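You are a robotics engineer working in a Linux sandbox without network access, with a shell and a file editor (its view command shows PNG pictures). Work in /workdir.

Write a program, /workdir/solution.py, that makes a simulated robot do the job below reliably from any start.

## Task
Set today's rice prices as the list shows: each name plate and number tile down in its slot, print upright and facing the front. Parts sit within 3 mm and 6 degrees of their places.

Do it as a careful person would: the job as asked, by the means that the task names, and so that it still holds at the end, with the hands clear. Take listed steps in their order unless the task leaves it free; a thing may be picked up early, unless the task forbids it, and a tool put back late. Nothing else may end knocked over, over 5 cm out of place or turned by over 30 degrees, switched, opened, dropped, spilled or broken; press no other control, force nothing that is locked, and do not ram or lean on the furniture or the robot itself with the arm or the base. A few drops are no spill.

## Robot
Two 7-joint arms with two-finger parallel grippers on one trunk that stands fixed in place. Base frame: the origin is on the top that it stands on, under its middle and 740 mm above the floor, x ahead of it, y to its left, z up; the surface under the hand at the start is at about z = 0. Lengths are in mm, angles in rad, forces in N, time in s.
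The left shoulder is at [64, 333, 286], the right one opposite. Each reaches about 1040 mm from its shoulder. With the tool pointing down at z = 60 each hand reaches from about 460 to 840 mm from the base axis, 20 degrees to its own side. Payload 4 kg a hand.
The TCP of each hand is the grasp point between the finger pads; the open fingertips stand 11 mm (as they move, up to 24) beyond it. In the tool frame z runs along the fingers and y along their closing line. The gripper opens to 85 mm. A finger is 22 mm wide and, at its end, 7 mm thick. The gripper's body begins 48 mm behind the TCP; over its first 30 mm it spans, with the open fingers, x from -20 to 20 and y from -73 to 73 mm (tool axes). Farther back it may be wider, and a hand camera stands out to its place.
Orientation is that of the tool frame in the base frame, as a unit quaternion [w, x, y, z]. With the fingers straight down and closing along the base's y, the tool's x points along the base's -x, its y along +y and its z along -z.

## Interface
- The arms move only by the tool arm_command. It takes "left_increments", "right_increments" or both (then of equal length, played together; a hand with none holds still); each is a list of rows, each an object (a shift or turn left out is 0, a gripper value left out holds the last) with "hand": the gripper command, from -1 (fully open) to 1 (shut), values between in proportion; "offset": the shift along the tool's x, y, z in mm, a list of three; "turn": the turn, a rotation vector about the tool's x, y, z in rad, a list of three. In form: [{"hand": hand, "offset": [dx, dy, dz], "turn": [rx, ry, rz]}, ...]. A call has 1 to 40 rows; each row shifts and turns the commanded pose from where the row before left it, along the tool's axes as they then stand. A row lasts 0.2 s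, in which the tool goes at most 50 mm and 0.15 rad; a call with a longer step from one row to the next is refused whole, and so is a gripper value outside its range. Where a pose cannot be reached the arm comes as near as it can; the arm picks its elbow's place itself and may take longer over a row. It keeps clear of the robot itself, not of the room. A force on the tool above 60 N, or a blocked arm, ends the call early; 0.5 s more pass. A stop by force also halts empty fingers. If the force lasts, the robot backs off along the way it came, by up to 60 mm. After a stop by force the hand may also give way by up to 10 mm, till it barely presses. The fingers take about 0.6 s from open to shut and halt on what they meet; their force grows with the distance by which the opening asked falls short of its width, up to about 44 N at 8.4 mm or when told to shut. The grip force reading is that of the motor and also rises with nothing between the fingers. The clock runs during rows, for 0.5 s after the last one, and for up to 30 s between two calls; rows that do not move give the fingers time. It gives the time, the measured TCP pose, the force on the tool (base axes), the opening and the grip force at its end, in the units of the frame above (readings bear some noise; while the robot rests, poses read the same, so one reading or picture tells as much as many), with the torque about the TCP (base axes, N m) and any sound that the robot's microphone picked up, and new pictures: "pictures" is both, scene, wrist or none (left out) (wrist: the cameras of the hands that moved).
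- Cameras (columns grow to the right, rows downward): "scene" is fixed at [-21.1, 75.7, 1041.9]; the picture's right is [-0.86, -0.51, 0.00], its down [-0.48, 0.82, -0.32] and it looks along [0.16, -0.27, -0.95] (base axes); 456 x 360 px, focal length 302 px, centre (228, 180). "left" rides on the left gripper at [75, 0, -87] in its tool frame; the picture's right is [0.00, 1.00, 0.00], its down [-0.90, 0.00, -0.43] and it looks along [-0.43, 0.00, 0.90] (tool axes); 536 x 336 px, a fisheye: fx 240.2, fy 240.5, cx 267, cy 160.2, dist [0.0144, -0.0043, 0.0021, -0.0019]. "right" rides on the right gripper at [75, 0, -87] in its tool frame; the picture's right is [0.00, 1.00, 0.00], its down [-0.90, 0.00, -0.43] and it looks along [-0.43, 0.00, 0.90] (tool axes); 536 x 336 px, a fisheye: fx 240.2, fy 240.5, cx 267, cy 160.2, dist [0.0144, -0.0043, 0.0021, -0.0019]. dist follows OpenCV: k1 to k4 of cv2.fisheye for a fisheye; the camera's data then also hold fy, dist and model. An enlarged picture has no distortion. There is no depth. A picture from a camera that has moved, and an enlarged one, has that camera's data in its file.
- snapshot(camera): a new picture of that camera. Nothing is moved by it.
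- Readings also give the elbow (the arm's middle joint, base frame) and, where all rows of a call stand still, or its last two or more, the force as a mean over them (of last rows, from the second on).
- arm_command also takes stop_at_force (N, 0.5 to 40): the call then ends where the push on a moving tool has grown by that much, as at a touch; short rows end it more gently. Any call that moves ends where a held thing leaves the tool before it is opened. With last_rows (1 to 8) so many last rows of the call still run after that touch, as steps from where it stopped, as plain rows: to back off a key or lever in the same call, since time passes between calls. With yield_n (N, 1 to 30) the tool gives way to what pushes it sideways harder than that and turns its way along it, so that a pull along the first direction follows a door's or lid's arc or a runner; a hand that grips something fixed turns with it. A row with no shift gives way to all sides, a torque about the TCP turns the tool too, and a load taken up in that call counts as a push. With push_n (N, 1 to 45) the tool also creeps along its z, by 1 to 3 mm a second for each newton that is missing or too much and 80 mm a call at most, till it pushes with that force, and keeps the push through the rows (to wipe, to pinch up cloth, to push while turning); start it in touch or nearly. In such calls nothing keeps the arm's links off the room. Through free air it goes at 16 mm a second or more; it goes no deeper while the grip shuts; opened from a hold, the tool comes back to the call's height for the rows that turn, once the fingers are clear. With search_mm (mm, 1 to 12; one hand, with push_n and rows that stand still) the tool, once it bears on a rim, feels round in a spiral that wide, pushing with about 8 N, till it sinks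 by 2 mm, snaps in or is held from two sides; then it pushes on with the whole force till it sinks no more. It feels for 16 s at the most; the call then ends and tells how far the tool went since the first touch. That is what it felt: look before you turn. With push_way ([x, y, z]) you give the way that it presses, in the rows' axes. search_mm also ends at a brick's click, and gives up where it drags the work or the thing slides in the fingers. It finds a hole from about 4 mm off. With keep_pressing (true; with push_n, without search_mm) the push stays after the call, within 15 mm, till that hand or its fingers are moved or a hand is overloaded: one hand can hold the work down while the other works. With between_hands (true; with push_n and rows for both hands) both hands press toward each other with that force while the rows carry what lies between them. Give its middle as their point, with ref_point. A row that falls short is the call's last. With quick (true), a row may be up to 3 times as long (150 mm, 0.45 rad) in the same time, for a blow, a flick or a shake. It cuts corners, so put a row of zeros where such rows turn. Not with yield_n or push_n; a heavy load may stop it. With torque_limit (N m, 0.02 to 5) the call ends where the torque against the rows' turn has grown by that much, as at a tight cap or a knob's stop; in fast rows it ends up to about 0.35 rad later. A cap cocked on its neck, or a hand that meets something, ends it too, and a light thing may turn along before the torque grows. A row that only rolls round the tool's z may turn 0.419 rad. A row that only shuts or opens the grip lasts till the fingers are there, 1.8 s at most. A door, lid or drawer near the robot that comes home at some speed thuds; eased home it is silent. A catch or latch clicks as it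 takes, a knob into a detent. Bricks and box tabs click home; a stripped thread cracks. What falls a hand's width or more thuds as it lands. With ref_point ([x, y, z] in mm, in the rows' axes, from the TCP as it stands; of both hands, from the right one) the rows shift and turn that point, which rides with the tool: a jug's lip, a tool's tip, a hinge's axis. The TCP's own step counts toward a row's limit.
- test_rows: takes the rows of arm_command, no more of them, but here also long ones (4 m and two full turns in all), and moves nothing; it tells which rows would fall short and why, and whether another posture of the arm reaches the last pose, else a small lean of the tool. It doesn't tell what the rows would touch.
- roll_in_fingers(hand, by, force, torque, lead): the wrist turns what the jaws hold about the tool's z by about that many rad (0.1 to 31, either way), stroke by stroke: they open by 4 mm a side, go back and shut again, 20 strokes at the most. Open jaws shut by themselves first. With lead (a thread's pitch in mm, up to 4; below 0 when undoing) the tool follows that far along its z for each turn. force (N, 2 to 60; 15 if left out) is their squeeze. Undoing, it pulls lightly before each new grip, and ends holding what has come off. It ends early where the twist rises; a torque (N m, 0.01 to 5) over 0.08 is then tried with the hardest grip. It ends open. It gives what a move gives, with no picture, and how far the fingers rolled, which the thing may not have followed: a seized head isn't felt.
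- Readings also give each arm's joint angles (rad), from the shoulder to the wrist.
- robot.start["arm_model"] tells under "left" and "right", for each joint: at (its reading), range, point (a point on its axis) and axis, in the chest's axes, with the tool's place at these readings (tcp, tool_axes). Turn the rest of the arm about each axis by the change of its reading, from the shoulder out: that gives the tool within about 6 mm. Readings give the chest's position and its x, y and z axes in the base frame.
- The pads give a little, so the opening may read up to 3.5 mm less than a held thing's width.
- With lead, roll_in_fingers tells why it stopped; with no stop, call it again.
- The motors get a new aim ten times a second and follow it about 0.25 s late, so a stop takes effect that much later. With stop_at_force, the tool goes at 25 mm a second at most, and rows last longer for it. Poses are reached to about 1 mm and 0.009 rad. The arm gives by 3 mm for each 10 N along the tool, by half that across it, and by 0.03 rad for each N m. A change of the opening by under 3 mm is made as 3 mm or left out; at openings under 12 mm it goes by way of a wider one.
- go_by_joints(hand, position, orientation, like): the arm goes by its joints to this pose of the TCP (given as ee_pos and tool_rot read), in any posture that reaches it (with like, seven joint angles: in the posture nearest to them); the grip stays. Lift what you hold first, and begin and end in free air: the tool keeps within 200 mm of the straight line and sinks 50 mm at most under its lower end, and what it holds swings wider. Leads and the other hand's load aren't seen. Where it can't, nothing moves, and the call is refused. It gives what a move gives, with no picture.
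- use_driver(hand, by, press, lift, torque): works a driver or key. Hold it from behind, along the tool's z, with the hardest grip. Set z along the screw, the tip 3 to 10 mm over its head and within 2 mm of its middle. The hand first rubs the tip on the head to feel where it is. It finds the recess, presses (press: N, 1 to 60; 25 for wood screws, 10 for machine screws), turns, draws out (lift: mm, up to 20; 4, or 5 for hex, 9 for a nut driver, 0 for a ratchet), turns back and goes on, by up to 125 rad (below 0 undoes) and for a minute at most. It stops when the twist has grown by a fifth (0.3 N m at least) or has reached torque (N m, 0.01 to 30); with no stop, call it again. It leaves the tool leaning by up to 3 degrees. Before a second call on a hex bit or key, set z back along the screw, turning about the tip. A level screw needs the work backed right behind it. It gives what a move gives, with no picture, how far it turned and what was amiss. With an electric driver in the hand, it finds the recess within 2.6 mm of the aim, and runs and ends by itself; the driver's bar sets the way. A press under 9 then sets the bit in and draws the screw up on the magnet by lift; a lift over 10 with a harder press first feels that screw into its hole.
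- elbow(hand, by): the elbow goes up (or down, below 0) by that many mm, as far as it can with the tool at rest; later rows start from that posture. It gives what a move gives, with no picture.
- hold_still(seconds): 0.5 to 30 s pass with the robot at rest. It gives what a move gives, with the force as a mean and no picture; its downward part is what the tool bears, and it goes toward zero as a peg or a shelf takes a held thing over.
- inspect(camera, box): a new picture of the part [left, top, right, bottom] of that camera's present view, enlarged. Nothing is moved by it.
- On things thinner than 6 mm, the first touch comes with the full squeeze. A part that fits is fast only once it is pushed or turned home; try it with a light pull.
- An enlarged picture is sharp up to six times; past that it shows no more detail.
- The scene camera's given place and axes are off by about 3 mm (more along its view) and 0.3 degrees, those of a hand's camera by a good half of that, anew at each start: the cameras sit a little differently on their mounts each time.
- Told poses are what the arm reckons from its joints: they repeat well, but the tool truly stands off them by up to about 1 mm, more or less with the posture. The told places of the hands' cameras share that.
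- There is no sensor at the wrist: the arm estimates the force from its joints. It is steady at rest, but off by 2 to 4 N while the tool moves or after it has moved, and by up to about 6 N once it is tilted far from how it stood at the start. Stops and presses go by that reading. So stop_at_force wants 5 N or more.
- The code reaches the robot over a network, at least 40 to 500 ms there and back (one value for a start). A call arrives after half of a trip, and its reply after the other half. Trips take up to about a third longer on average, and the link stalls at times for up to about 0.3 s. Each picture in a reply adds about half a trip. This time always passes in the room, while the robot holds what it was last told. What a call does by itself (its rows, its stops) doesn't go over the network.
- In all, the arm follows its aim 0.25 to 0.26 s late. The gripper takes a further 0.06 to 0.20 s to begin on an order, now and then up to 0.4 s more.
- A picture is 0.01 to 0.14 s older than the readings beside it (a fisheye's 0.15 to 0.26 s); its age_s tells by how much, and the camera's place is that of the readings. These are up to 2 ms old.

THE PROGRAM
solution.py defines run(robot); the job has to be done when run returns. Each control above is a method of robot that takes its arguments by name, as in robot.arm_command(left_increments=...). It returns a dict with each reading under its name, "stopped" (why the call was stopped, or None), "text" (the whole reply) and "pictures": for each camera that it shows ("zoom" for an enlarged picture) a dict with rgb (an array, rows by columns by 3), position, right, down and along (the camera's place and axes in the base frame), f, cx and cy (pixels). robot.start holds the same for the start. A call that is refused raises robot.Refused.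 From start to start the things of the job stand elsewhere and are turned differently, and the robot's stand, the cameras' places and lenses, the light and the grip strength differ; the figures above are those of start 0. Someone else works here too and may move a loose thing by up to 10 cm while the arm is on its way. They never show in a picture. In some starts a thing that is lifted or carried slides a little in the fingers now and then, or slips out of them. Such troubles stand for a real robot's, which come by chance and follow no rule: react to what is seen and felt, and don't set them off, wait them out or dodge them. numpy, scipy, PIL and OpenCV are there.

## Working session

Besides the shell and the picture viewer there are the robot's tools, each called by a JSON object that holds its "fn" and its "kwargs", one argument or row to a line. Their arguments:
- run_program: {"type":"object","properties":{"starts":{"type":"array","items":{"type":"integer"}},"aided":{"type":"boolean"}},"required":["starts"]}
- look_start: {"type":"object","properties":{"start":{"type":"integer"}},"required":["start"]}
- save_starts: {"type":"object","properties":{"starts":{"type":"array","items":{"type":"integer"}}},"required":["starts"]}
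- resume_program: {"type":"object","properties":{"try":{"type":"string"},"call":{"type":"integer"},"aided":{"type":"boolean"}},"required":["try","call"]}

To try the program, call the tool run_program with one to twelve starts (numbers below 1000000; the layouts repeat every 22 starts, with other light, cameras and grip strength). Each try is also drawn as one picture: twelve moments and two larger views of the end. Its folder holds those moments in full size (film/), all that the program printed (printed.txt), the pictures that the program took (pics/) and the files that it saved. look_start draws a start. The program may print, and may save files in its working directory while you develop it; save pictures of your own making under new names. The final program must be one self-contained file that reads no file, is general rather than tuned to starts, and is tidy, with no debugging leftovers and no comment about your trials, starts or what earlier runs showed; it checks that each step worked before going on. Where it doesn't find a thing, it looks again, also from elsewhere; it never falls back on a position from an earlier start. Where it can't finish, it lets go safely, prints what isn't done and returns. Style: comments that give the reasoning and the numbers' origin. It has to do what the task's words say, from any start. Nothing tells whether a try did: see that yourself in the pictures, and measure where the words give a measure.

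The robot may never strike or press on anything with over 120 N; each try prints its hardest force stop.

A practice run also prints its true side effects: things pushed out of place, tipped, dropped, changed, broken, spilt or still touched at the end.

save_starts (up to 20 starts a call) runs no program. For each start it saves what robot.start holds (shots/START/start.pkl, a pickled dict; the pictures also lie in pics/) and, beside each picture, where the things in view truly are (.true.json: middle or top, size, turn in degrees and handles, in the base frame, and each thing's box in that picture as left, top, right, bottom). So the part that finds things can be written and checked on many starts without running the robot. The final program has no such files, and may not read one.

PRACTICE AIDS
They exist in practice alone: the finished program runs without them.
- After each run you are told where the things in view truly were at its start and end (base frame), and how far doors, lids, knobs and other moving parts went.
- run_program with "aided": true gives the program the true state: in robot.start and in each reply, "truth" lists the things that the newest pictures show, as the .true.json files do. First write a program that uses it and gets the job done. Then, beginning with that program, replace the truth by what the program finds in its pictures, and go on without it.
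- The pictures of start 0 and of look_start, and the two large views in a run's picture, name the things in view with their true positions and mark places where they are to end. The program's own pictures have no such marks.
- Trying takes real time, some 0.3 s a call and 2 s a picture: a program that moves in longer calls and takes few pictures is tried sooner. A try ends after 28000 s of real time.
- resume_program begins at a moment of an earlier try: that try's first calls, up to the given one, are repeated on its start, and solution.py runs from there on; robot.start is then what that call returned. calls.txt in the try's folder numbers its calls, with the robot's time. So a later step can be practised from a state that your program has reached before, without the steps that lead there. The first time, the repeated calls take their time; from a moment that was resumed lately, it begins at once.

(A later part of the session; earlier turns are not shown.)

```bash
cd /workdir && cat build.sh && wc -l src/*.py && awk 'length>120 {print FILENAME": "FNR": "length}' src/[a-y]_*.py src/run.py | wc -l && cat src/run.py && cat src/a_geom.py src/b_arm.py
```

```text
#!/bin/bash
# ./build.sh [test file]: the development build; ./build.sh final: the real one
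cd /workdir
if [ "$1" = final ]; then cat src/[a-y]_*.py src/run.py > solution.py
elif [ -n "$1" ]; then cat src/[a-y]_*.py > solution.py; sed "/^#TEST/r $1" src/z_dev.py >> solution.py
else cat src/[a-y]_*.py src/z_dev.py > solution.py; fi
python3 -m py_compile solution.py
   216 src/a_geom.py
   228 src/b_arm.py
   123 src/c_pic.py
   255 src/d_fit.py
   195 src/e_loose.py
   135 src/f_body.py
    87 src/g_grips.py
   211 src/h_world.py
   276 src/i_plan.py
   349 src/j_survey.py
   400 src/k_job.py
     8 src/run.py
    90 src/z_dev.py
  2573 total
11
def run(robot):
    job = Job(robot)
    try:
        job.work()
    except MISHAPS as trouble:
        print(trouble)
    job.finish()
    job.report()
"""Set the rice prices: read the list, then move each plate and tile from its holder to its slot.

The list's cells have the print and colour of the pieces that they ask for. Each piece is pinched by
its faces, carried upright and lowered into its slot, with a look before and after each of these steps.
One that slips out is searched for, picked up as it lies and, if need be, passed to the other hand.

Lengths are in mm and angles in rad. A pose is a 4x4 matrix in the base frame. Board, holders,
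list and pieces all have x to the right as seen from their front, y to their back and z up.
"""
import contextlib
import copy
import functools
import itertools
import time

import cv2
import numpy as np
from scipy.ndimage import gaussian_filter, gaussian_filter1d
from scipy.optimize import least_squares, linear_sum_assignment
from scipy.spatial.distance import cdist
from scipy.spatial.transform import Rotation

HANDS = ("left", "right")
CAMERAS = ("scene",) + HANDS
UP = np.array([0.0, 0.0, 1.0])


class Trouble(Exception):
    """A step did not work; the text says what was seen or felt."""


class NoWay(Trouble):
    """No posture or path was found, or the robot refused it."""


class Slip(Trouble):
    """A piece slid in the fingers or out of them. That comes by chance, so the same step may work next time."""


class Hopeless(Trouble):
    """All has been tried that trying again would try."""


MISHAPS = (Trouble, ValueError)    # numpy and scipy raise the latter where a picture leaves nothing to fit


# ---------------------------------------------------------------------------- poses and boxes
def pose(at=(0, 0, 0), turn=(0, 0, 0)):
    """The pose with this place and this rotation vector."""
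    result = np.eye(4)
    result[:3, :3] = Rotation.from_rotvec(np.array(turn, float)).as_matrix()
    result[:3, 3] = at
    return result


def pose_of_axes(at, x, y, z):
    result = np.eye(4)
    result[:3] = np.column_stack([x, y, z, at])
    return result


def flat_pose(x, y, yaw):
    return pose((x, y, 0), (0, 0, yaw))


def yaw_of(frame):
    return np.arctan2(frame[1, 0], frame[0, 0])


def raised(frame, by):
    return pose((0, 0, by)) @ frame


def backed(tool, by):
    """The tool drawn back along its fingers."""
    return tool @ pose((0, 0, -by))


def nudged(frame, change):
    """The pose shifted along and turned about its own axes."""
    return frame @ pose(change[:3], change[3:])


def inverse(frame):
    return np.linalg.inv(frame)


def apply(frame, points):
    return np.asarray(points, float) @ frame[:3, :3].T + frame[:3, 3]


def turn_of(frame):
    return Rotation.from_matrix(frame[:3, :3]).as_rotvec()


def gap(one, other):
    """The distance and the angle between two poses."""
    step = inverse(one) @ other
    return np.linalg.norm(step[:3, 3]), np.linalg.norm(turn_of(step))


def close_to(one, other, distance, angle):
    return np.all(np.array(gap(one, other)) < (distance, angle))


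def unit(vectors):
    return vectors / np.maximum(np.linalg.norm(vectors, axis=-1, keepdims=True), 1e-9)


def direction(bearing, dip):
    """The unit vector with this bearing that points this far below the level, in degrees."""
    bearing, dip = np.radians([bearing, dip])
    return np.array([np.cos(bearing) * np.cos(dip), np.sin(bearing) * np.cos(dip), -np.sin(dip)])


def ramp(values, zero, one):
    return np.clip((values - zero) / (one - zero), 0, 1).astype(np.float32)


def first(count, items):
    return itertools.islice(items, count)


def not_empty(items):
    return any(True for _ in items)


def surest(results):
    """Of results (pose, mark, ...) the one with the best mark."""
    return max(results, key=lambda result: result[1])


def grid(*axes):
    return np.stack(np.meshgrid(*axes, indexing="ij"), -1).reshape(-1, len(axes)).astype(float)


def block(foot, size):
    """A box, as (pose of its middle, half sizes), that stands on the pose foot."""
    return foot @ pose((0, 0, size[2] / 2)), np.array(size, float) / 2


def placed(frame, boxes):
    return [(frame @ middle, half) for middle, half in boxes]


def grown(boxes, by):
    return [(middle, half + by) for middle, half in boxes]


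def shell(boxes, spacing):
    """Points on the boxes' surfaces, corners included, at most spacing apart."""
    points = []
    for middle, half in boxes:
        lattice = grid(*[np.linspace(-1, 1, int(2 * size / spacing) + 2) for size in half])
        points.append(apply(middle, lattice[np.abs(lattice).max(1) == 1] * half))
    return np.concatenate(points)


def outside(points, boxes):
    """How far each point lies outside the nearest box; below 0 within one."""
    columns = np.reshape(points, (-1, 3)).T.copy()
    least = np.full(columns.shape[1], np.inf)
    for middle, half in boxes:
        beyond = np.abs(middle[:3, :3].T @ (columns - middle[:3, 3:])) - half[:, None]
        least = np.minimum(least, np.sqrt((np.maximum(beyond, 0) ** 2).sum(0)) + np.minimum(beyond.max(0), 0))
    return least.reshape(np.shape(points)[:-1])


# ---------------------------------------------------------------------------- the things
# All sizes were measured in enlarged pictures of the hand cameras. A piece's frame is at its middle.
THICK, HEIGHT = 7.0, 56.0
SIZE = {"plate": np.array([100.0, THICK, HEIGHT]), "tile": np.array([40.0, THICK, HEIGHT])}
PRINT_WIDTH = {"plate": 82.0, "tile": 20.0}
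# A box looks the same after these half turns; only the print tells them apart.
FLIPS = [pose(turn=np.pi * np.array(axis)) for axis in ((0, 0, 0), (0, 0, 1), (0, 1, 0), (1, 0, 0))]

SOCKET = 12.0                        # depth of a slot; its 2 mm lead-in catches a piece 2.4 mm off
STEP_RUN, BOARD_WIDTH = 46.0, 248.0
TREADS = [((step - 1.5) * STEP_RUN, 22.0 + 24.0 * step) for step in range(4)]    # as (y, z)
# The slots, from the low step up and from left to right, as (kind, pose of the piece).
SLOTS = [(kind, pose((x, y, z + HEIGHT / 2)))
         for y, z in TREADS for kind, x in (("plate", -56.5), ("tile", 36.5), ("tile", 90.5))]
STEP_BOXES = [block(pose((0, y, 0)), (BOARD_WIDTH, STEP_RUN, z)) for y, z in TREADS]
RIM_BOXES = [block(raised(slot, -HEIGHT / 2), (SIZE[kind][0] + 9.3, THICK + 8.9, SOCKET)) for kind, slot in SLOTS]

# A holder is a base with rows of sockets, in which the pieces' feet stand 20 above the table.
BASES = {"plate": (242.0, 110.0, 18.0), "tile": (210.0, 144.0, 18.0)}
SEAT_ROWS = {"plate": ((-60, 60), (-28, 28)), "tile": ((-70, 0, 70), (-50, 0, 50))}
SEATS = {kind: [pose((x, y, 20 + HEIGHT / 2)) for y in ys for x in xs] for kind, (xs, ys) in SEAT_ROWS.items()}
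SEAT_BOXES = {kind: [block(raised(seat, -2 - HEIGHT / 2), (SIZE[kind][0] + 11, THICK + 10.4, SOCKET))
                     for seat in seats] for kind, seats in SEATS.items()}

# The list is a 420 x 300 sheet that leans back by 30 degrees on two ribs and a base plate. Its
# cells, as (left, right, bottom, top) on the sheet, come in the order of SLOTS.
SHEET = pose((0, -96, 86), (-np.radians(30.5), 0, 0))
CELLS = [(left, right, 15 + 65 * row, 68 + 65 * row)
         for row in range(4) for left, right in ((-126, 44), (65, 120), (133, 188))]
LIST_BOXES = [block(SHEET @ pose((0, 3, 0)), (420, 6, 300)), block(pose(), (348, 202, 4))]
LIST_BOXES += [block(pose((x, 5, 0)), (10, 190, 86)) for x in (-120, 120)]

BODIES = {"board": STEP_BOXES + RIM_BOXES, "list": LIST_BOXES}
BODIES.update({kind: [block(pose(), size)] + SEAT_BOXES[kind] for kind, size in BASES.items()})
SOCKETS = {("board", number): slot for number, slot in enumerate(SLOTS)}
SOCKETS.update({(kind, number): (kind, seat) for kind in SEATS for number, seat in enumerate(SEATS[kind])})
CLUTTER_TOP = 95.0                   # the cartons, 90 high, are the tallest things that are not modelled
CEILING = 1000.0                     # a shelf hangs over the table, and its brackets reach down to 1020


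def piece_box(frame, kind):
    return frame, SIZE[kind] / 2


def on_sheet(points):
    return apply(SHEET, np.insert(np.array(points, float), 1, 0, axis=-1))


# ---------------------------------------------------------------------------- the arms
WIDE = 85.0    # the gripper's full opening


def fingertip(opening):
    """How far the fingertips stand beyond the TCP: they ride on 57 mm links, 11 when open, 24 when shut."""
    return np.sqrt(57 ** 2 - (opening / 2 - 5.7) ** 2) - 32.6


def hand_boxes(opening):
    """The hand's shape in the tool frame, as the other hand's camera shows it."""
    inner, tip = opening / 2, fingertip(opening)
    boxes = [block(pose((0, 0, -98)), (40, 80, 50)), block(pose((0, 0, -155)), (76, 76, 60)),    # palm and wrist
             block(pose((81, 0, -118)), (34, 34, 40)), block(pose((-42, 0, -119)), (32, 34, 40))]    # cameras
    knuckle = np.array([56 + 0.04 * opening, -62 - 0.25 * opening])
    links = (((inner + 23, tip - 48), knuckle, 28), ((inner + 9, tip - 46), (13, -74), 40), ((31, -80), knuckle, 14))
    for side in (-1, 1):
        boxes += [block(pose((0, side * (inner + 3.5), tip - 38)), (22, 7, 38)),
                  block(pose((0, side * (inner + 9.5), tip - 41)), (20, 6, 34)),
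                  block(pose((0, side * (inner + 15), tip - 56)), (28, 28, 17))]
        for one, other, width in links:
            (y, z), (run, rise) = np.add(one, other) / 2, np.subtract(other, one)
            boxes.append((pose((0, side * y, z), (np.arctan2(-side * run, rise), 0, 0)),
                          np.array([width, 13, np.hypot(run, rise) + 12]) / 2))
    return boxes


# For quick checks, balls (x, y, z, radius) in the tool frame cover the same shape and the arm's end. The
# knuckles' are 15 too large, as the robot itself keeps them that far from its body.
WRIST_BALLS = np.array([(0, 0, -255, 48), (0, 0, -205, 46), (0, 0, -160, 46), (52, 22, -165, 30), (52, -22, -165, 30)])
HAND_BALLS = np.r_[WRIST_BALLS, [(0, 0, -112, 44), (84, 0, -103, 28), (50, 0, -112, 22), (-42, 0, -99, 27),
                                 (0, 52, -62, 26), (0, -52, -62, 26), (0, 0, -70, 26)]].astype(float)


def finger_balls(opening):
    inner, tip = opening / 2, fingertip(opening)
    return np.array([ball for side in (-1, 1) for ball in
                     ((0, side * (inner + 14), tip - 52, 23), (0, side * (inner + 5), tip - 14, 17))])


# The trunk's mast leans back from the base's origin and carries a head.
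MAST_BALLS = np.array([(0, 0, 30, 50), (40, 0, 105, 40), (-40, 0, 105, 45), (-120, -15, 820, 115)]
                      + [(-160 * t, 0, 120 + 590 * t, 30) for t in np.linspace(0, 1, 15)], float)


def is_bent(joints):
    """With the wrist straight, two joints share an axis and the arm is unsteady. It may pass there, but not halt."""
    return np.abs(joints[..., 5]) > 0.15


class Arm:
    """Kinematics from robot.start["arm_model"]. With all joints at zero the arm stands straight
    up, and its axes are z, y, z, y, z, y, z: a shoulder, an elbow and a wrist."""

    def __init__(self, name, start):
        model = start["arm_model"][name]
        self.name = name
        self.low, self.high = np.array(model["range"]).T
        chain = pose_of_axes(start["chest position"], *start["chest axes"])
        axes, points = [], []
        for axis, point, reading in zip(unit(np.array(model["axis"])), np.array(model["point"]), model["at"]):
            axes.append(chain[:3, :3] @ axis)
            points.append(apply(chain, point))
            chain = chain @ pose(point, -reading * axis) @ pose(-point)
        self.axes, self.points = np.array(axes), np.array(points)
        self.twists = np.zeros((7, 4, 4))    # each joint's motion per rad
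        self.twists[:, :3, :3] = np.cross(np.eye(3), self.axes[:, None])
        self.twists[:, :3, 3] = np.cross(self.points, self.axes)
        self.tool = chain @ pose_of_axes(model["tcp"], *model["tool_axes"])
        self.signs = np.sign(self.axes.sum(1))
        self.shoulder, elbow, wrist = self.points[[1, 3, 5]]
        self.upper, self.fore = elbow[2] - self.shoulder[2], wrist[2] - elbow[2]
        self.hand_length = self.tool[2, 3] - wrist[2]
        # The links are about 46 thick, and their housings bulge at the joints.
        self.column = np.array([(*self.points[0, :2], z, 47 + 13 * ramp(z, 160, 280)) for z in range(30, 290, 25)])
        self.links = [(1, self.shoulder + UP * self.upper * t, r) for t, r in
                      ((0.2, 56), (0.36, 50), (0.52, 48), (0.68, 52), (0.84, 60), (1, 66))]
        self.links += [(3, elbow + UP * self.fore * t, r) for t, r in
                       ((0.22, 60), (0.42, 50), (0.62, 48), (0.82, 52), (1, 58))]

    def chain(self, joints):
        """For each link and posture the motion from the zero posture (Rodrigues), and the tool's poses."""
        angles, twists = joints.T[..., None, None], self.twists[:, None]
        steps = np.eye(4) + np.sin(angles) * twists + (1 - np.cos(angles)) * (twists @ twists)
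        motions = np.array(list(itertools.accumulate(steps, np.matmul)))
        return motions, motions[-1] @ self.tool

    def tool_at(self, joints):
        return self.chain(np.array([joints], float))[1][0]

    def balls(self, joints, tool_balls):
        """The middles (postures, balls, 3) and the radii of the balls that cover the moving links."""
        motions, tools = self.chain(joints)
        links = [motions[link][:, :3, :3] @ point + motions[link][:, :3, 3] for link, point, _ in self.links]
        hand = tool_balls[:, :3] @ tools[:, :3, :3].transpose(0, 2, 1) + tools[:, None, :3, 3]
        radii = np.r_[[radius for _, _, radius in self.links], tool_balls[:, 3]]
        return np.concatenate([np.stack(links, 1), hand], 1), radii

    def follow(self, joints, target):
        """Bring each posture to the target by the least joint motion; tells which got there."""
        for _ in range(8):
            motions, tools = self.chain(joints)
            # A lever of 300 makes shifts and turns weigh alike.
            turn = Rotation.from_matrix(target[:3, :3] @ tools[:, :3, :3].transpose(0, 2, 1)).as_rotvec()
            error = np.c_[(target[:3, 3] - tools[:, :3, 3]) / 300, turn]
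            there = np.linalg.norm(error, axis=1) < 1e-3
            if there.all():
                break
            axes = np.einsum("jnab,jb->nja", motions[..., :3, :3], self.axes)
            points = np.einsum("jnab,jb->nja", motions[..., :3, :], np.c_[self.points, np.ones(7)])
            jacobian = np.concatenate([np.cross(axes, tools[:, None, :3, 3] - points) / 300, axes], 2)
            normal = jacobian.transpose(0, 2, 1) @ jacobian + 1e-4 * np.eye(6)
            joints = joints + np.clip((jacobian @ np.linalg.solve(normal, error[..., None]))[..., 0], -0.3, 0.3)
        return joints, there

    def postures(self, target):
        """Postures that reach the target with the elbow up or to a side and the wrist either way.
        The closed form leaves out the few mm by which the axes miss each other; follow mends that."""
        reach = target[:3, 3] - self.hand_length * target[:3, 2] - self.shoulder
        bend = (reach @ reach - self.upper ** 2 - self.fore ** 2) / (2 * self.upper * self.fore)
        if not np.cos(self.high[3]) < bend < 1:
            return np.zeros((0, 7))
        q4 = np.arccos(bend)
        q3 = np.linspace(-1.65, 1.65, 23)
        q3 = q3[np.abs(self.fore * np.sin(q4) * np.sin(q3)) < np.hypot(*reach[:2])]
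        ahead, aside = self.fore * np.sin(q4) * np.array([np.cos(q3), np.sin(q3)])
        out = np.sqrt(reach[0] ** 2 + reach[1] ** 2 - aside ** 2)
        q2 = np.arctan2(out, reach[2]) - np.arctan2(ahead, self.upper + self.fore * bend)
        q1 = np.arctan2(reach[1], reach[0]) - np.arctan2(aside, out)
        joints = np.column_stack([q1, q2, q3, q4 + 0 * q3, 0 * q3, 0 * q3, 0 * q3])
        rest = self.chain(joints * self.signs)[0][3][:, :3, :3].transpose(0, 2, 1) \
            @ target[:3, :3] @ self.tool[:3, :3].T
        joints[:, 4] = np.arctan2(rest[:, 1, 2], rest[:, 0, 2])
        joints[:, 5] = np.arccos(np.clip(rest[:, 2, 2], -1, 1))
        joints[:, 6] = np.arctan2(rest[:, 2, 1], -rest[:, 2, 0])
        flipped = joints * (1, 1, 1, 1, 1, -1, 1) + (0, 0, 0, 0, np.pi, 0, np.pi)
        joints, there = self.follow(np.r_[joints, flipped] * self.signs, target)
        joints = (joints[there] + np.pi) % (2 * np.pi) - np.pi
        return joints[(self.margin(joints) > 0.03) & is_bent(joints)]

    def margin(self, joints):
        return np.minimum(joints - self.low, self.high - joints).min(-1)

    def strain(self, joints):
        """A cost that grows near a joint's end, a straight elbow or wrist, and with a low elbow."""
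        near_end = np.maximum(0.35 - np.minimum(joints - self.low, self.high - joints), 0) / 0.35
        straight = np.maximum(0.6 - joints[:, 3], 0) / 0.6 + 0.5 * np.maximum(0.3 - np.abs(joints[:, 5]), 0) / 0.3
        return 4 * (near_end ** 2).sum(1) + 4 * straight ** 2 + 0.5 * joints[:, 2] ** 2


class Room:
    """What one arm has to keep clear of: boxes, balls (the mast and the other arm), the table's clutter,
    the ceiling, the bounds of the work in x and y, and postures in which it has met something."""

    def __init__(self, arm, boxes, balls, bounds, blocked):
        self.arm, self.boxes, self.balls, self.bounds, self.blocked = arm, boxes, balls, bounds, blocked

    def clearance(self, joints, load=None):
        """The least free distance for each posture. On the way, load gives the balls of the fingers
        and what they hold. Without it the hand is at work, close to things by design, and only the
        arm is checked against those."""
        middles, radii = self.arm.balls(joints, HAND_BALLS if load is None else np.r_[HAND_BALLS, load])
        links = len(self.arm.links)
        arm = slice(links + len(WRIST_BALLS) if load is None else None)

        def between(some, balls):
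            apart = cdist(middles[:, some].reshape(-1, 3), balls[:, :3]) - balls[:, 3]
            return (apart.min(1).reshape(len(joints), -1) - radii[some]).min(1)

        # A hand at work may go below the clutter's top; a load is carried just above it.
        floor = np.full(len(radii), CLUTTER_TOP)
        floor[links + 2:] = 0 if load is None else CLUTTER_TOP - 10
        inside = np.minimum(middles[..., :2] - self.bounds[0], self.bounds[1] - middles[..., :2]).min(2)
        inside = np.minimum(inside, np.minimum(middles[..., 2] - floor, CEILING - middles[..., 2]))
        free = [(inside - radii).min(1), (outside(middles[:, arm], self.boxes) - radii[arm]).min(1),
                between(slice(None), self.balls), between(slice(links - 2, None), self.arm.column),
                (np.linalg.norm(middles[:, links:, None] - middles[:, None, :5], axis=-1)    # hand and upper arm
                 - radii[links:, None] - radii[:5]).min((1, 2))]
        free += [200 * (np.abs(joints - posture).max(1) - 0.3) for posture in self.blocked]
        return np.min(free, axis=0)

    def way(self, begin, end, load):
        """Postures from begin to end between which the joints can go straight: at once, by a raised
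        middle, or else as two random trees find them (RRT-connect)."""
        ends = np.array([begin, end])
        at_ends = self.clearance(ends, load)

        def is_open(*nodes):
            joints = np.concatenate([np.linspace(one, other, int(np.abs(other - one).max() / 0.04) + 2)
                                     for one, other in zip(nodes, nodes[1:])])
            # 12 mm to spare; near an end that has less, the demand grows by 30 mm for each rad.
            demand = (at_ends - 3 + 30 * np.abs(joints[:, None] - ends).max(2)).min(1)
            return np.all(self.clearance(joints, load) >= np.minimum(demand, 12))

        if is_open(begin, end):
            return [begin, end]
        middle = ends.mean(0)
        for rise in (30, 60, 100, 150):
            (via,), (there,) = self.arm.follow(middle[None], raised(self.arm.tool_at(middle), rise))
            if there and self.arm.margin(via) > 0.05 and is_bent(via) and is_open(begin, via, end):
                return [begin, via, end]
        chance = np.random.default_rng(0)
        low = np.maximum(ends.min(0) - 0.8, self.arm.low + 0.08)
        high = np.minimum(ends.max(0) + 0.8, self.arm.high - 0.08)
        trees = [[[begin]], [[end]]]     # each node is kept as the whole way from its root

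        def nearest(tree, joints):
            return min(tree, key=lambda way: np.abs(way[-1] - joints).sum())

        for attempt in range(1500):
            growing, other = trees[attempt % 2], trees[1 - attempt % 2]
            aim = chance.uniform(low, high)
            way = nearest(growing, aim)
            node = way[-1] + (aim - way[-1]) * min(1, chance.uniform(0.1, 0.7) / np.abs(aim - way[-1]).max())
            if not (is_bent(node) and is_open(way[-1], node)):
                continue
            growing.append(way + [node])
            rest = nearest(other, node)
            if is_open(node, rest[-1]):
                whole = (growing[-1] + rest[::-1])[::1 if attempt % 2 == 0 else -1]
                short = [0]
                while short[-1] < len(whole) - 1:
                    short.append(next((k for k in range(len(whole) - 1, short[-1] + 1, -1)
                                       if is_open(whole[short[-1]], whole[k])), short[-1] + 1))
                return [whole[k] for k in short]
        raise NoWay(f"the {self.arm.name} arm finds no free way")
```

```bash
cd /workdir && awk 'length>120 {print FILENAME": "FNR": "length": "$0}' src/[a-y]_*.py src/run.py; cat src/c_pic.py src/d_fit.py
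```

```text
src/e_loose.py: 146: 122:     resting = chance.random((6000, 3)) * (np.pi, 0, 0) + np.tile([(0, 0, 0), (0, 1, 0), (0, 0, 1)], (2000, 1)) * np.pi / 2
src/h_world.py: 2: 123: AIM = pose(turn=(-np.radians(12), 0, 0))    # the fingers fill a picture's lower part, so a target belongs above its middle
src/i_plan.py: 88: 121:         """The cost for each failed grip that this one is like: 4, or 2 if only roughly or with the hand turned round."""
src/i_plan.py: 121: 122:             if pinched(self.kind, other) == THICK and self.setting(hand, other, self.relays if relayed else [self.goal]) \
src/i_plan.py: 193: 130:                 if outside(core + shift, self.boxes).min() < rubbing or not (60 < x < high[0] and low[1] + 90 < y < high[1] - 90):
src/i_plan.py: 209: 122:             lean, point = chance.normal(size=3) * (0.45, 0.45, 0), points[top] * np.where(SIZE[self.kind] > THICK, 0.6, 1)
src/i_plan.py: 210: 127:             tool = pose(apply(frame, point), lean) @ pose(turn=(0, 0, chance.uniform(0, 2 * np.pi))) @ pose(turn=(0, np.pi, 0))
src/i_plan.py: 271: 124:             costs = np.where(good, cost + np.maximum(arm.strain(near), arm.strain(far)) + 30 / np.maximum(free, 20), np.inf)
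src/j_survey.py: 131: 121:         margins = np.array([on_sheet(grid((left + 4, left + 7, right - 7, right - 4), np.linspace(low + 4, top - 4, 15)))
src/k_job.py: 100: 122:             self.glide(hand, self.tool(hand), pose(shift) @ self.tool(hand), speed=30, push_n=8, push_way=self.down(hand))
src/k_job.py: 193: 121:             camera = backed(pose(turn=(side * np.pi / 2, 0, 0)) @ pose(turn=(0, 0, roll)) @ pose(turn=(lean, 0, 0)), 220)
# ---------------------------------------------------------------------------- pictures
WOOD = np.array([4.9, 0.25, 0.45], np.float32)    # the table top's usual tone


def tones(rgb):
    """Brightness, redness and yellowness as logarithms, so that shade and colour cast only shift
    them. The 12 keeps the grain of dark pixels out."""
    red, green, blue = np.moveaxis(np.log(np.asarray(rgb, np.float32) + 12), -1, 0)
    return np.stack([(red + green + blue) / 3, red - green, green - blue], -1)


def colour_cast(picture):
    """What a camera adds to all tones. The wood just ahead of the robot is the grey card; farther out
    a view may show much floor, whose tone is too like it."""
    table = grid(np.arange(50, 480, 8), np.arange(-560, 561, 8), [0])
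    off = picture.tone_at(table[picture.sees(table)]) - WOOD
    cast = np.zeros(3, np.float32)
    for _ in range(3):
        wood = off[np.all(np.abs(off - cast) < (0.7, 0.22, 0.32), axis=1)]
        cast = np.median(wood, axis=0) if len(wood) > 100 else cast
    return picture.cast + cast


def crossing(box, eye, rays):
    """How far from the eye each ray enters the box; infinite where it misses."""
    middle, half = box
    origin, rays = (eye - middle[:3, 3]) @ middle[:3, :3], rays @ middle[:3, :3] + 1e-12
    one, other = (-half - origin) / rays, (half - origin) / rays
    enter, leave = np.minimum(one, other).max(-1), np.maximum(one, other).min(-1)
    return np.where((enter < leave) & (leave > 0), enter, np.inf)


class Picture:
    """A picture with its camera. mount corrects the told camera pose, in the camera's own axes.
    boxes and balls cover the robot, which hides what is behind it."""

    def __init__(self, data, mount=np.eye(4), cast=0.0, boxes=(), balls=()):
        self.data, self.cast, self.boxes, self.balls = data, cast, list(boxes), balls
        self.rgb = np.asarray(data["rgb"], np.float32)
        self.told = pose_of_axes(data["position"], data["right"], data["down"], data["along"])
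        self.told[:3, :3] = Rotation.from_matrix(self.told[:3, :3]).as_matrix()
        self.camera = self.told @ mount
        self.eye = self.camera[:3, 3]
        self.focal = np.array([data["f"], data.get("fy", data["f"])])
        self.centre = np.array([data["cx"], data["cy"]])
        self.size = np.array(self.rgb.shape[1::-1])
        self.fisheye = data.get("model") == "fisheye"

    def tones(self):
        return tones(cv2.GaussianBlur(self.rgb, (0, 0), 0.7)) - self.cast

    def bend(self, angle):
        return 1 + sum(k * angle ** (2 * i + 2) for i, k in enumerate(self.data["dist"]))

    def project(self, points, camera=None):
        seen = apply(inverse(self.camera if camera is None else camera), points)
        if self.fisheye:
            radius = np.maximum(np.linalg.norm(seen[..., :2], axis=-1, keepdims=True), 1e-9)
            angle = np.minimum(np.arctan2(radius, seen[..., 2:]), 1.5)
            return seen[..., :2] / radius * angle * self.bend(angle) * self.focal + self.centre
        return seen[..., :2] / np.maximum(seen[..., 2:], 1e-3) * self.focal + self.centre

    def rays(self, pixels):
        """Unit directions in the base frame."""
        flat = (np.asarray(pixels, float) - self.centre) / self.focal
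        along = np.ones(flat.shape[:-1] + (1,))
        if self.fisheye:
            radius = np.maximum(np.linalg.norm(flat, axis=-1, keepdims=True), 1e-9)
            angle = radius / self.bend(radius / self.bend(radius))
            flat, along = flat / radius * np.sin(angle), np.cos(angle)
        return unit(np.concatenate([flat, along], -1)) @ self.camera[:3, :3].T

    def shows(self, pixels):
        inside = ((pixels >= 1) & (pixels <= self.size - 2)).all(-1)
        if self.fisheye:    # the lens's image circle ends about 1.1 rad off its axis
            inside &= np.linalg.norm((pixels - self.centre) / self.focal, axis=-1) < 1.08
        return inside

    def read(self, pixels, layer=None):
        """The colours (or the values of a layer of the picture's size) at these pixels."""
        layer = self.rgb if layer is None else layer
        flat = np.clip(pixels, -10, 10000).astype(np.float32).reshape(-1, 2)
        rows = np.resize(flat, (len(flat) // 1000 + 1, 1000, 2))    # remap takes no very long row
        values = cv2.remap(layer, rows, None, cv2.INTER_LINEAR)
        return values.reshape(-1, *layer.shape[2:])[:len(flat)].reshape(pixels.shape[:-1] + layer.shape[2:])

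    def tone_at(self, points):
        return tones(self.read(self.project(points))) - self.cast

    def depth(self, rays, boxes, balls=()):
        """How far each ray goes till it meets one of the boxes or balls."""
        depth = np.full(len(rays), np.inf)

        def grazing(middle, radius):
            toward = middle - self.eye
            along = rays @ toward
            return np.flatnonzero((toward @ toward - along ** 2 < radius ** 2) & (along > -radius)), along

        for box in boxes:
            near, _ = grazing(box[0][:3, 3], np.linalg.norm(box[1]))
            depth[near] = np.minimum(depth[near], crossing(box, self.eye, rays[near]))
        for ball in balls:
            near, along = grazing(ball[:3], ball[3])
            depth[near] = np.minimum(depth[near], along[near])
        return depth

    def sees(self, points, boxes=()):
        """Which points lie in the picture with nothing between them and the camera. Boxes are taken
        0.1 smaller, so that their own surface counts as seen."""
        depth = self.depth(unit(points - self.eye), grown(boxes, -0.1) + self.boxes, self.balls)
        return self.shows(self.project(points)) & (depth > np.linalg.norm(points - self.eye, axis=-1) - 0.1)

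    def render(self, groups=()):
        """For each pixel the distance to what it should show, and what that is: 0 for the table,
        1 and up for these groups of boxes, -1 for the robot or nothing."""
        pixels = grid(np.arange(self.size[1]), np.arange(self.size[0]))[:, ::-1]
        rays = self.rays(pixels)
        depths = [self.depth(rays, self.boxes, self.balls), self.eye[2] / np.maximum(-rays[:, 2], 0.05)]
        depths = np.array(depths + [self.depth(rays, boxes) for boxes in groups], np.float32)
        labels = np.where(self.shows(pixels), depths.argmin(0) - 1, -1)
        return depths.min(0).reshape(self.size[::-1]), labels.reshape(self.size[::-1])


# ---------------------------------------------------------------------------- fitting models to edges
class Edges:
    """Points on a model's edges, with each edge's direction, in the model's own frame. With bright,
    the edges run anticlockwise (seen from above) round something redder than its surroundings."""

    def __init__(self, lines, spacing, bright=False):
        points, ways = [], []
        for one, other in lines:
            count = max(3, int(np.linalg.norm(other - one) / spacing))
            points.append(one + np.outer((np.arange(count) + 0.75) / (count + 0.5), other - one))
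            ways.append(np.tile(unit(other - one), (count, 1)))
        self.points, self.ways, self.bright = np.concatenate(points), np.concatenate(ways), bright


def ring(corners):
    return list(zip(corners, np.roll(corners, -1, axis=0)))


def top_corners(box):
    return apply(box[0], box[1] * np.array([(-1, -1, 1), (1, -1, 1), (1, 1, 1), (-1, 1, 1)]))


def box_lines(box):
    top = top_corners(box)
    bottom = top - 2 * box[1][2] * box[0][:3, 2]
    return ring(top) + list(zip(top, bottom)) + ring(bottom)


class Sighting:
    """How strong an edge the picture has across each visible point of a model near a pose."""

    def __init__(self, picture, edges, frame, boxes, reach):
        self.picture = picture
        points, ways = apply(frame, edges.points), edges.ways @ frame[:3, :3].T
        self.pixels = picture.project(points)
        run = picture.project(points + ways) - self.pixels
        self.scale = picture.focal[0] / np.linalg.norm(points - picture.eye, axis=1)    # px per mm
        keep = picture.sees(points, boxes) & (np.linalg.norm(run, axis=1) > 0.25 * self.scale)
        self.points, self.pixels, self.scale, run = edges.points[keep], self.pixels[keep], self.scale[keep], run[keep]
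        # Each direction gets the same say, or long edges would drown the short ones that cross them.
        axis = np.abs(edges.ways[keep]).argmax(1)
        self.share = 1 / np.maximum(np.bincount(axis, minlength=3), 0.04 * len(keep) + 2)[axis]
        along = unit(run)
        self.across = np.c_[-along[:, 1], along[:, 0]]
        self.typical = np.median(self.scale) if keep.any() else 1.0
        self.pitch = max(0.5, reach * self.typical / 40)
        count = int((reach * self.typical + 3) / self.pitch)
        self.offsets = np.arange(-count, count + 1) * self.pitch
        lines = self.pixels[:, None] + self.offsets[:, None] * self.across[:, None]
        colours = np.mean([picture.read(lines + aside * along[:, None]) for aside in (-2, -1, 0, 1, 2)], axis=0)
        slope = gaussian_filter1d(colours, max(1.0, 0.9 / self.pitch), axis=1, order=1)
        rise = np.maximum(-slope[..., 0], 0) if edges.bright else np.linalg.norm(slope, axis=-1) * 0.7
        # The step in grey levels that this slope stands for; wood grain makes up to about 15.
        self.step = rise * 2.5 * max(1.0, 1.2 / self.pitch) * picture.shows(lines)
        self.strength = self.step ** 2 / (self.step ** 2 + (60 if edges.bright else 22) ** 2)

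    def shift(self, frame, camera=None):
        """How many px across its edge each point lies from where it was looked for."""
        return ((self.picture.project(apply(frame, self.points), camera) - self.pixels) * self.across).sum(1)

    def support(self, shifts, blur=0.0):
        """The points' edge strengths at these shifts, summed by their shares; blur is in mm."""
        strength = self.strength
        if blur:
            strength = gaussian_filter1d(strength, max(0.3, blur * self.typical / self.pitch), axis=1)
        index = np.rint((shifts - self.offsets[0]) / self.pitch).astype(int)
        return strength[np.arange(len(strength)), np.clip(index, 0, len(self.offsets) - 1)] @ self.share

    def lock(self, frame, within):
        """Tie each point to the strongest edge near where the pose puts it."""
        away = (self.offsets - self.shift(frame)[:, None]) / np.maximum(within * self.scale, 1.5)[:, None]
        step, rows = self.step, np.arange(len(self.step))
        peaks = np.zeros(step.shape, bool)
        peaks[:, 1:-1] = (step[:, 1:-1] > step[:, :-2]) & (step[:, 1:-1] >= step[:, 2:])
        merit = peaks * self.strength * np.exp(-away ** 2 / 2)
        best = np.clip(merit.argmax(1), 1, step.shape[1] - 2)
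        before, at, after = step[rows, best - 1], step[rows, best], step[rows, best + 1]
        part = np.clip((before - after) / np.minimum(2 * (before - 2 * at + after), -1e-6), -0.5, 0.5)
        self.found = self.offsets[best] + part * self.pitch
        self.weight = self.strength[rows, best] * (merit[rows, best] > 0.1)

    def misfit(self, frame, camera=None, firm=False):
        """Residuals in units of the edges' noise (1 px); unless firm, strays are flattened."""
        error = self.shift(frame, camera) - self.found
        return self.weight * (error if firm else np.sign(error) * np.sqrt(np.log1p(error ** 2)))


class Model:
    """A rigid thing: its boxes, which hide its own far edges, its edges, and its half size."""

    def __init__(self, boxes, edges, lever):
        self.boxes, self.edges, self.lever = boxes, edges, lever

    def sight(self, pictures, frame, reach, others):
        return [Sighting(picture, self.edges, frame, placed(frame, self.boxes) + list(others), reach)
                for picture in pictures]

    def align(self, pictures, frame, spans, others=()):
        """Try all poses within spans (shifts along and turns about the model's own axes) and
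        return the one whose edges the pictures show best. The other boxes hide edges."""
        sizes = np.array(spans) * np.repeat((1, self.lever), 3)
        fine = max(sizes.max() / 9, 0.5)
        tries = grid(*[np.linspace(-span, span, 2 * int(np.ceil(size / fine)) + 1) for span, size in zip(spans, sizes)])
        total = -1e-6 * np.abs(tries).sum(1)    # where nothing is seen, the pose stays
        for seen in self.sight(pictures, frame, np.linalg.norm(sizes), others):
            small = np.diag((0.5, 0.5, 0.5, 0.005, 0.005, 0.005))
            slopes = np.array([seen.shift(nudged(frame, change)) / change.max() for change in small])
            total += np.concatenate([seen.support(some @ slopes, fine / 2)
                                     for some in np.array_split(tries, len(tries) // 2000 + 1)])
        return nudged(frame, tries[total.argmax()])

    def polish(self, pictures, frame, freedom, others=()):
        """Least squares on the nearest edges; freedom is how far each of the six directions may
        be expected to move. Returns the pose and the edges' mean strength, from 0 to 1."""
        freedom, change = np.array(freedom, float), np.zeros(6)
        for within in (1.2, 0.6):
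            now = nudged(frame, change * freedom)
            sightings = self.sight(pictures, now, 3.0, others)
            for seen in sightings:
                seen.lock(now, within)
            change = least_squares(lambda c: np.concatenate(
                [seen.misfit(nudged(frame, c * freedom)) for seen in sightings] + [c]), change, max_nfev=25).x
        frame = nudged(frame, change * freedom)
        support = sum(seen.support(seen.shift(frame)) for seen in sightings)
        return frame, support / max(sum(seen.share.sum() for seen in sightings), 1.5)


def piece_model(kind):
    """A piece's edges are rounded, which makes it look 0.2 smaller all round."""
    box, = grown([piece_box(np.eye(4), kind)], -0.2)
    return Model([box], Edges(box_lines(box), 4), np.linalg.norm(box[1]))


# ---------------------------------------------------------------------------- finding board, holders and list
def layers(picture):
    """For each pixel how much it looks like each kind of surface, from its tone against the table's."""
    light, red, yellow = np.moveaxis(picture.tones() - WOOD, -1, 0)
    foreign = ramp(np.hypot(red - 0.04, 0.8 * yellow), 0.14, 0.26)
    green = ramp(red, -0.30, -0.42) * ramp(yellow, -0.65, -0.5)
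    return {"green": green, "wood": 1 - foreign, "foreign": foreign,
            "brown": (1 - foreign) * ramp(red * 3 - light, 0.1, 0.45),
            "paper": ramp(light, -0.1, 0.15) * ramp(yellow, -0.1, -0.2) * ramp(red, -0.45, -0.35)}


def border(length, depth):
    return Edges(ring(top_corners(block(pose(), (length, depth, 0)))), 24).points


class Thing(Model):
    """A model that stands on the table, with marks (layer, weight, points) that say what its
    surfaces and surroundings look like."""

    def __init__(self, boxes, edges, lever, marks):
        super().__init__(boxes, edges, lever)
        self.marks = marks

    def guesses(self, pictures, middle, extent, yaw_span, others):
        """The best six poses for the marks, on a 4 mm and 3 degree grid about the pose middle."""
        cell, pad = 4.0, 70    # the pad is wider than any thing's half
        shape = (2 * np.array(extent) / cell).astype(int) + 1
        corner = middle[:2, 3] - extent
        table = np.stack(np.meshgrid(*[corner[i] + (np.arange(shape[i] + 2 * pad) - pad) * cell for i in (0, 1)],
                                     indexing="ij"), -1)
        maps = {}
        for picture in pictures:
            look, clear = layers(picture), (picture.render()[1] >= 0).astype(np.float32)
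            for z in {z for _, _, points in self.marks for z in points[:, 2]}:
                pixels = picture.project(np.dstack([table, np.full(table.shape[:2], z)]))
                shown = picture.read(pixels, clear)
                for layer in {layer for layer, _, points in self.marks if z in points[:, 2]}:
                    maps[layer, z] = maps.get((layer, z), 0) + (picture.read(pixels, look[layer]) - 0.5) * shown
        yaws = yaw_of(middle) + np.radians(np.arange(-yaw_span, yaw_span + 1, 3))
        scores = np.zeros((len(yaws), *shape), np.float32)
        for score, yaw in zip(scores, yaws):
            for layer, weight, points in self.marks:
                cells = np.rint(apply(flat_pose(0, 0, yaw), points)[:, :2] / cell).astype(int) + pad
                for (i, j), z in zip(cells, points[:, 2]):
                    score += maps[layer, z][i:i + shape[0], j:j + shape[1]] * np.float32(weight / len(points))
        # No thing's middle can be within 40 of another thing, unless that is as small as a piece.
        large = [box for box in others if box[1].max() > 60]
        scores[:, outside(np.dstack([table, np.full(table.shape[:2], 10)])[pad:-pad, pad:-pad], large) < 40] = -np.inf
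        found = []
        for _ in range(6):
            k, i, j = np.unravel_index(scores.argmax(), scores.shape)
            found.append(flat_pose(*(corner + cell * np.array([i, j])), yaws[k]))
            scores[max(k - 2, 0):k + 3, max(i - 3, 0):i + 4, max(j - 3, 0):j + 4] = -np.inf
        return found

    def likeness(self, pictures, frame, others):
        """How well the visible marks agree with the pictures: 1 for all, 0 for no better than chance."""
        total = 0.0
        looks = [layers(picture) for picture in pictures]
        for layer, weight, points in self.marks:
            points = apply(frame, points)
            hiding = list(others) + ([] if layer == "foreign" else placed(frame, self.boxes))
            values = np.concatenate([picture.read(picture.project(points), look[layer])[picture.sees(points, hiding)]
                                     for picture, look in zip(pictures, looks)])
            total += weight * (2 * values - 1).sum() / max(len(values), len(points) / 4)
        return total / sum(abs(weight) for _, weight, _ in self.marks)

    def settle(self, pictures, frame, span, others=()):
        """The pose on the table, within span of the given one, at which the edges fit; and how well."""
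        frame = flat_pose(*frame[:2, 3], yaw_of(frame))
        while span > 2:
            frame = self.align(pictures, frame, (span, span, 0, 0, 0, span / self.lever), others)
            span /= 3
        return self.polish(pictures, frame, (2, 2, 0.3, 0, 0, 0.02), others)

    def find(self, pictures, middle, extent, yaw_span, others):
        """The best pose in this part of the table, and a mark from 0 to 1 for how sure it is."""
        results = []
        for guess in [middle] + self.guesses(pictures, middle, extent, yaw_span, others):
            frame, support = self.settle(pictures, guess, 10, others)
            results.append((frame, np.sqrt(support * max(self.likeness(pictures, frame, others), 0))))
        return surest(results)


def board_thing(filled):
    """The green board with its white rims, and pieces in the slots whose numbers are in filled."""
    treads = np.concatenate([grid(np.linspace(-112, 112, 15), (y - 15, y + 14), [z]) for y, z in TREADS])
    rims = Edges([line for box in RIM_BOXES for line in ring(top_corners(box))], 8, bright=True)
    marks = [("green", 2, treads), ("green", -1, border(BOARD_WIDTH + 50, 4 * STEP_RUN + 50))]
    return Thing(BODIES["board"] + [piece_box(SLOTS[i][1], SLOTS[i][0]) for i in filled], rims, 130, marks)


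def holder_thing(kind, filled):
    """A brown holder with pieces in the seats whose numbers are in filled. A knocked piece may lean by
    12 degrees in its seat, so the pieces' edges count only where there are enough to outvote one."""
    length, depth, top = BASES[kind]
    pieces = [box for i in filled for box in placed(SEATS[kind][i], piece_model(kind).boxes)]
    empty = [box for i, box in enumerate(SEAT_BOXES[kind]) if i not in filled]
    lines = [line for box in BODIES[kind][:1] + (pieces if len(pieces) > 2 else []) for line in box_lines(box)]
    lines += [line for box in empty + grown(empty, (-4, -4, 0)) for line in ring(top_corners(box))]    # 4 mm walls
    rows = np.array(SEAT_ROWS[kind][1])
    lanes = np.r_[(rows[1:] + rows[:-1]) / 2, 8 - depth / 2, depth / 2 - 8]
    around = border(length + 24, depth + 24)
    marks = [("brown", 1, grid(np.linspace(8 - length / 2, length / 2 - 8, 14), lanes, [top])),
             ("brown", -0.7, around), ("wood", 0.5, around)]
    if filled:
        body = grid(np.arange(8 - SIZE[kind][0] / 2, SIZE[kind][0] / 2, 12), [0], (8, 24))
        marks.append(("foreign", min(1.0, 0.2 * len(filled)), np.concatenate([apply(box[0], body) for box in pieces])))
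    return Thing(BODIES[kind] + pieces, Edges(lines, 8), 120, marks)


def list_thing():
    """White paper between the coloured cells, and a green bar under each row."""
    outlines = [(-210, 210, 0, 300)] + CELLS + [(-138, 201, bottom - 7.5, bottom) for _, _, bottom, _ in CELLS[::3]]
    lines = [line for a, b, c, d in outlines for line in ring(on_sheet([(a, c), (b, c), (b, d), (a, d)]))]
    heights = 41 + 65 * np.arange(4)
    marks = [("paper", 2, on_sheet(grid((-205, -140, -133, 54, 126, 195, 203), heights))),
             ("paper", -1, on_sheet(grid((71, 77, 108, 114, 139, 145, 176, 182), heights))),
             ("green", 0.7, on_sheet(grid(np.linspace(-130, 195, 10), heights - 30)))]
    return Thing(LIST_BOXES[:1], Edges(lines, 16), 220, marks)
```

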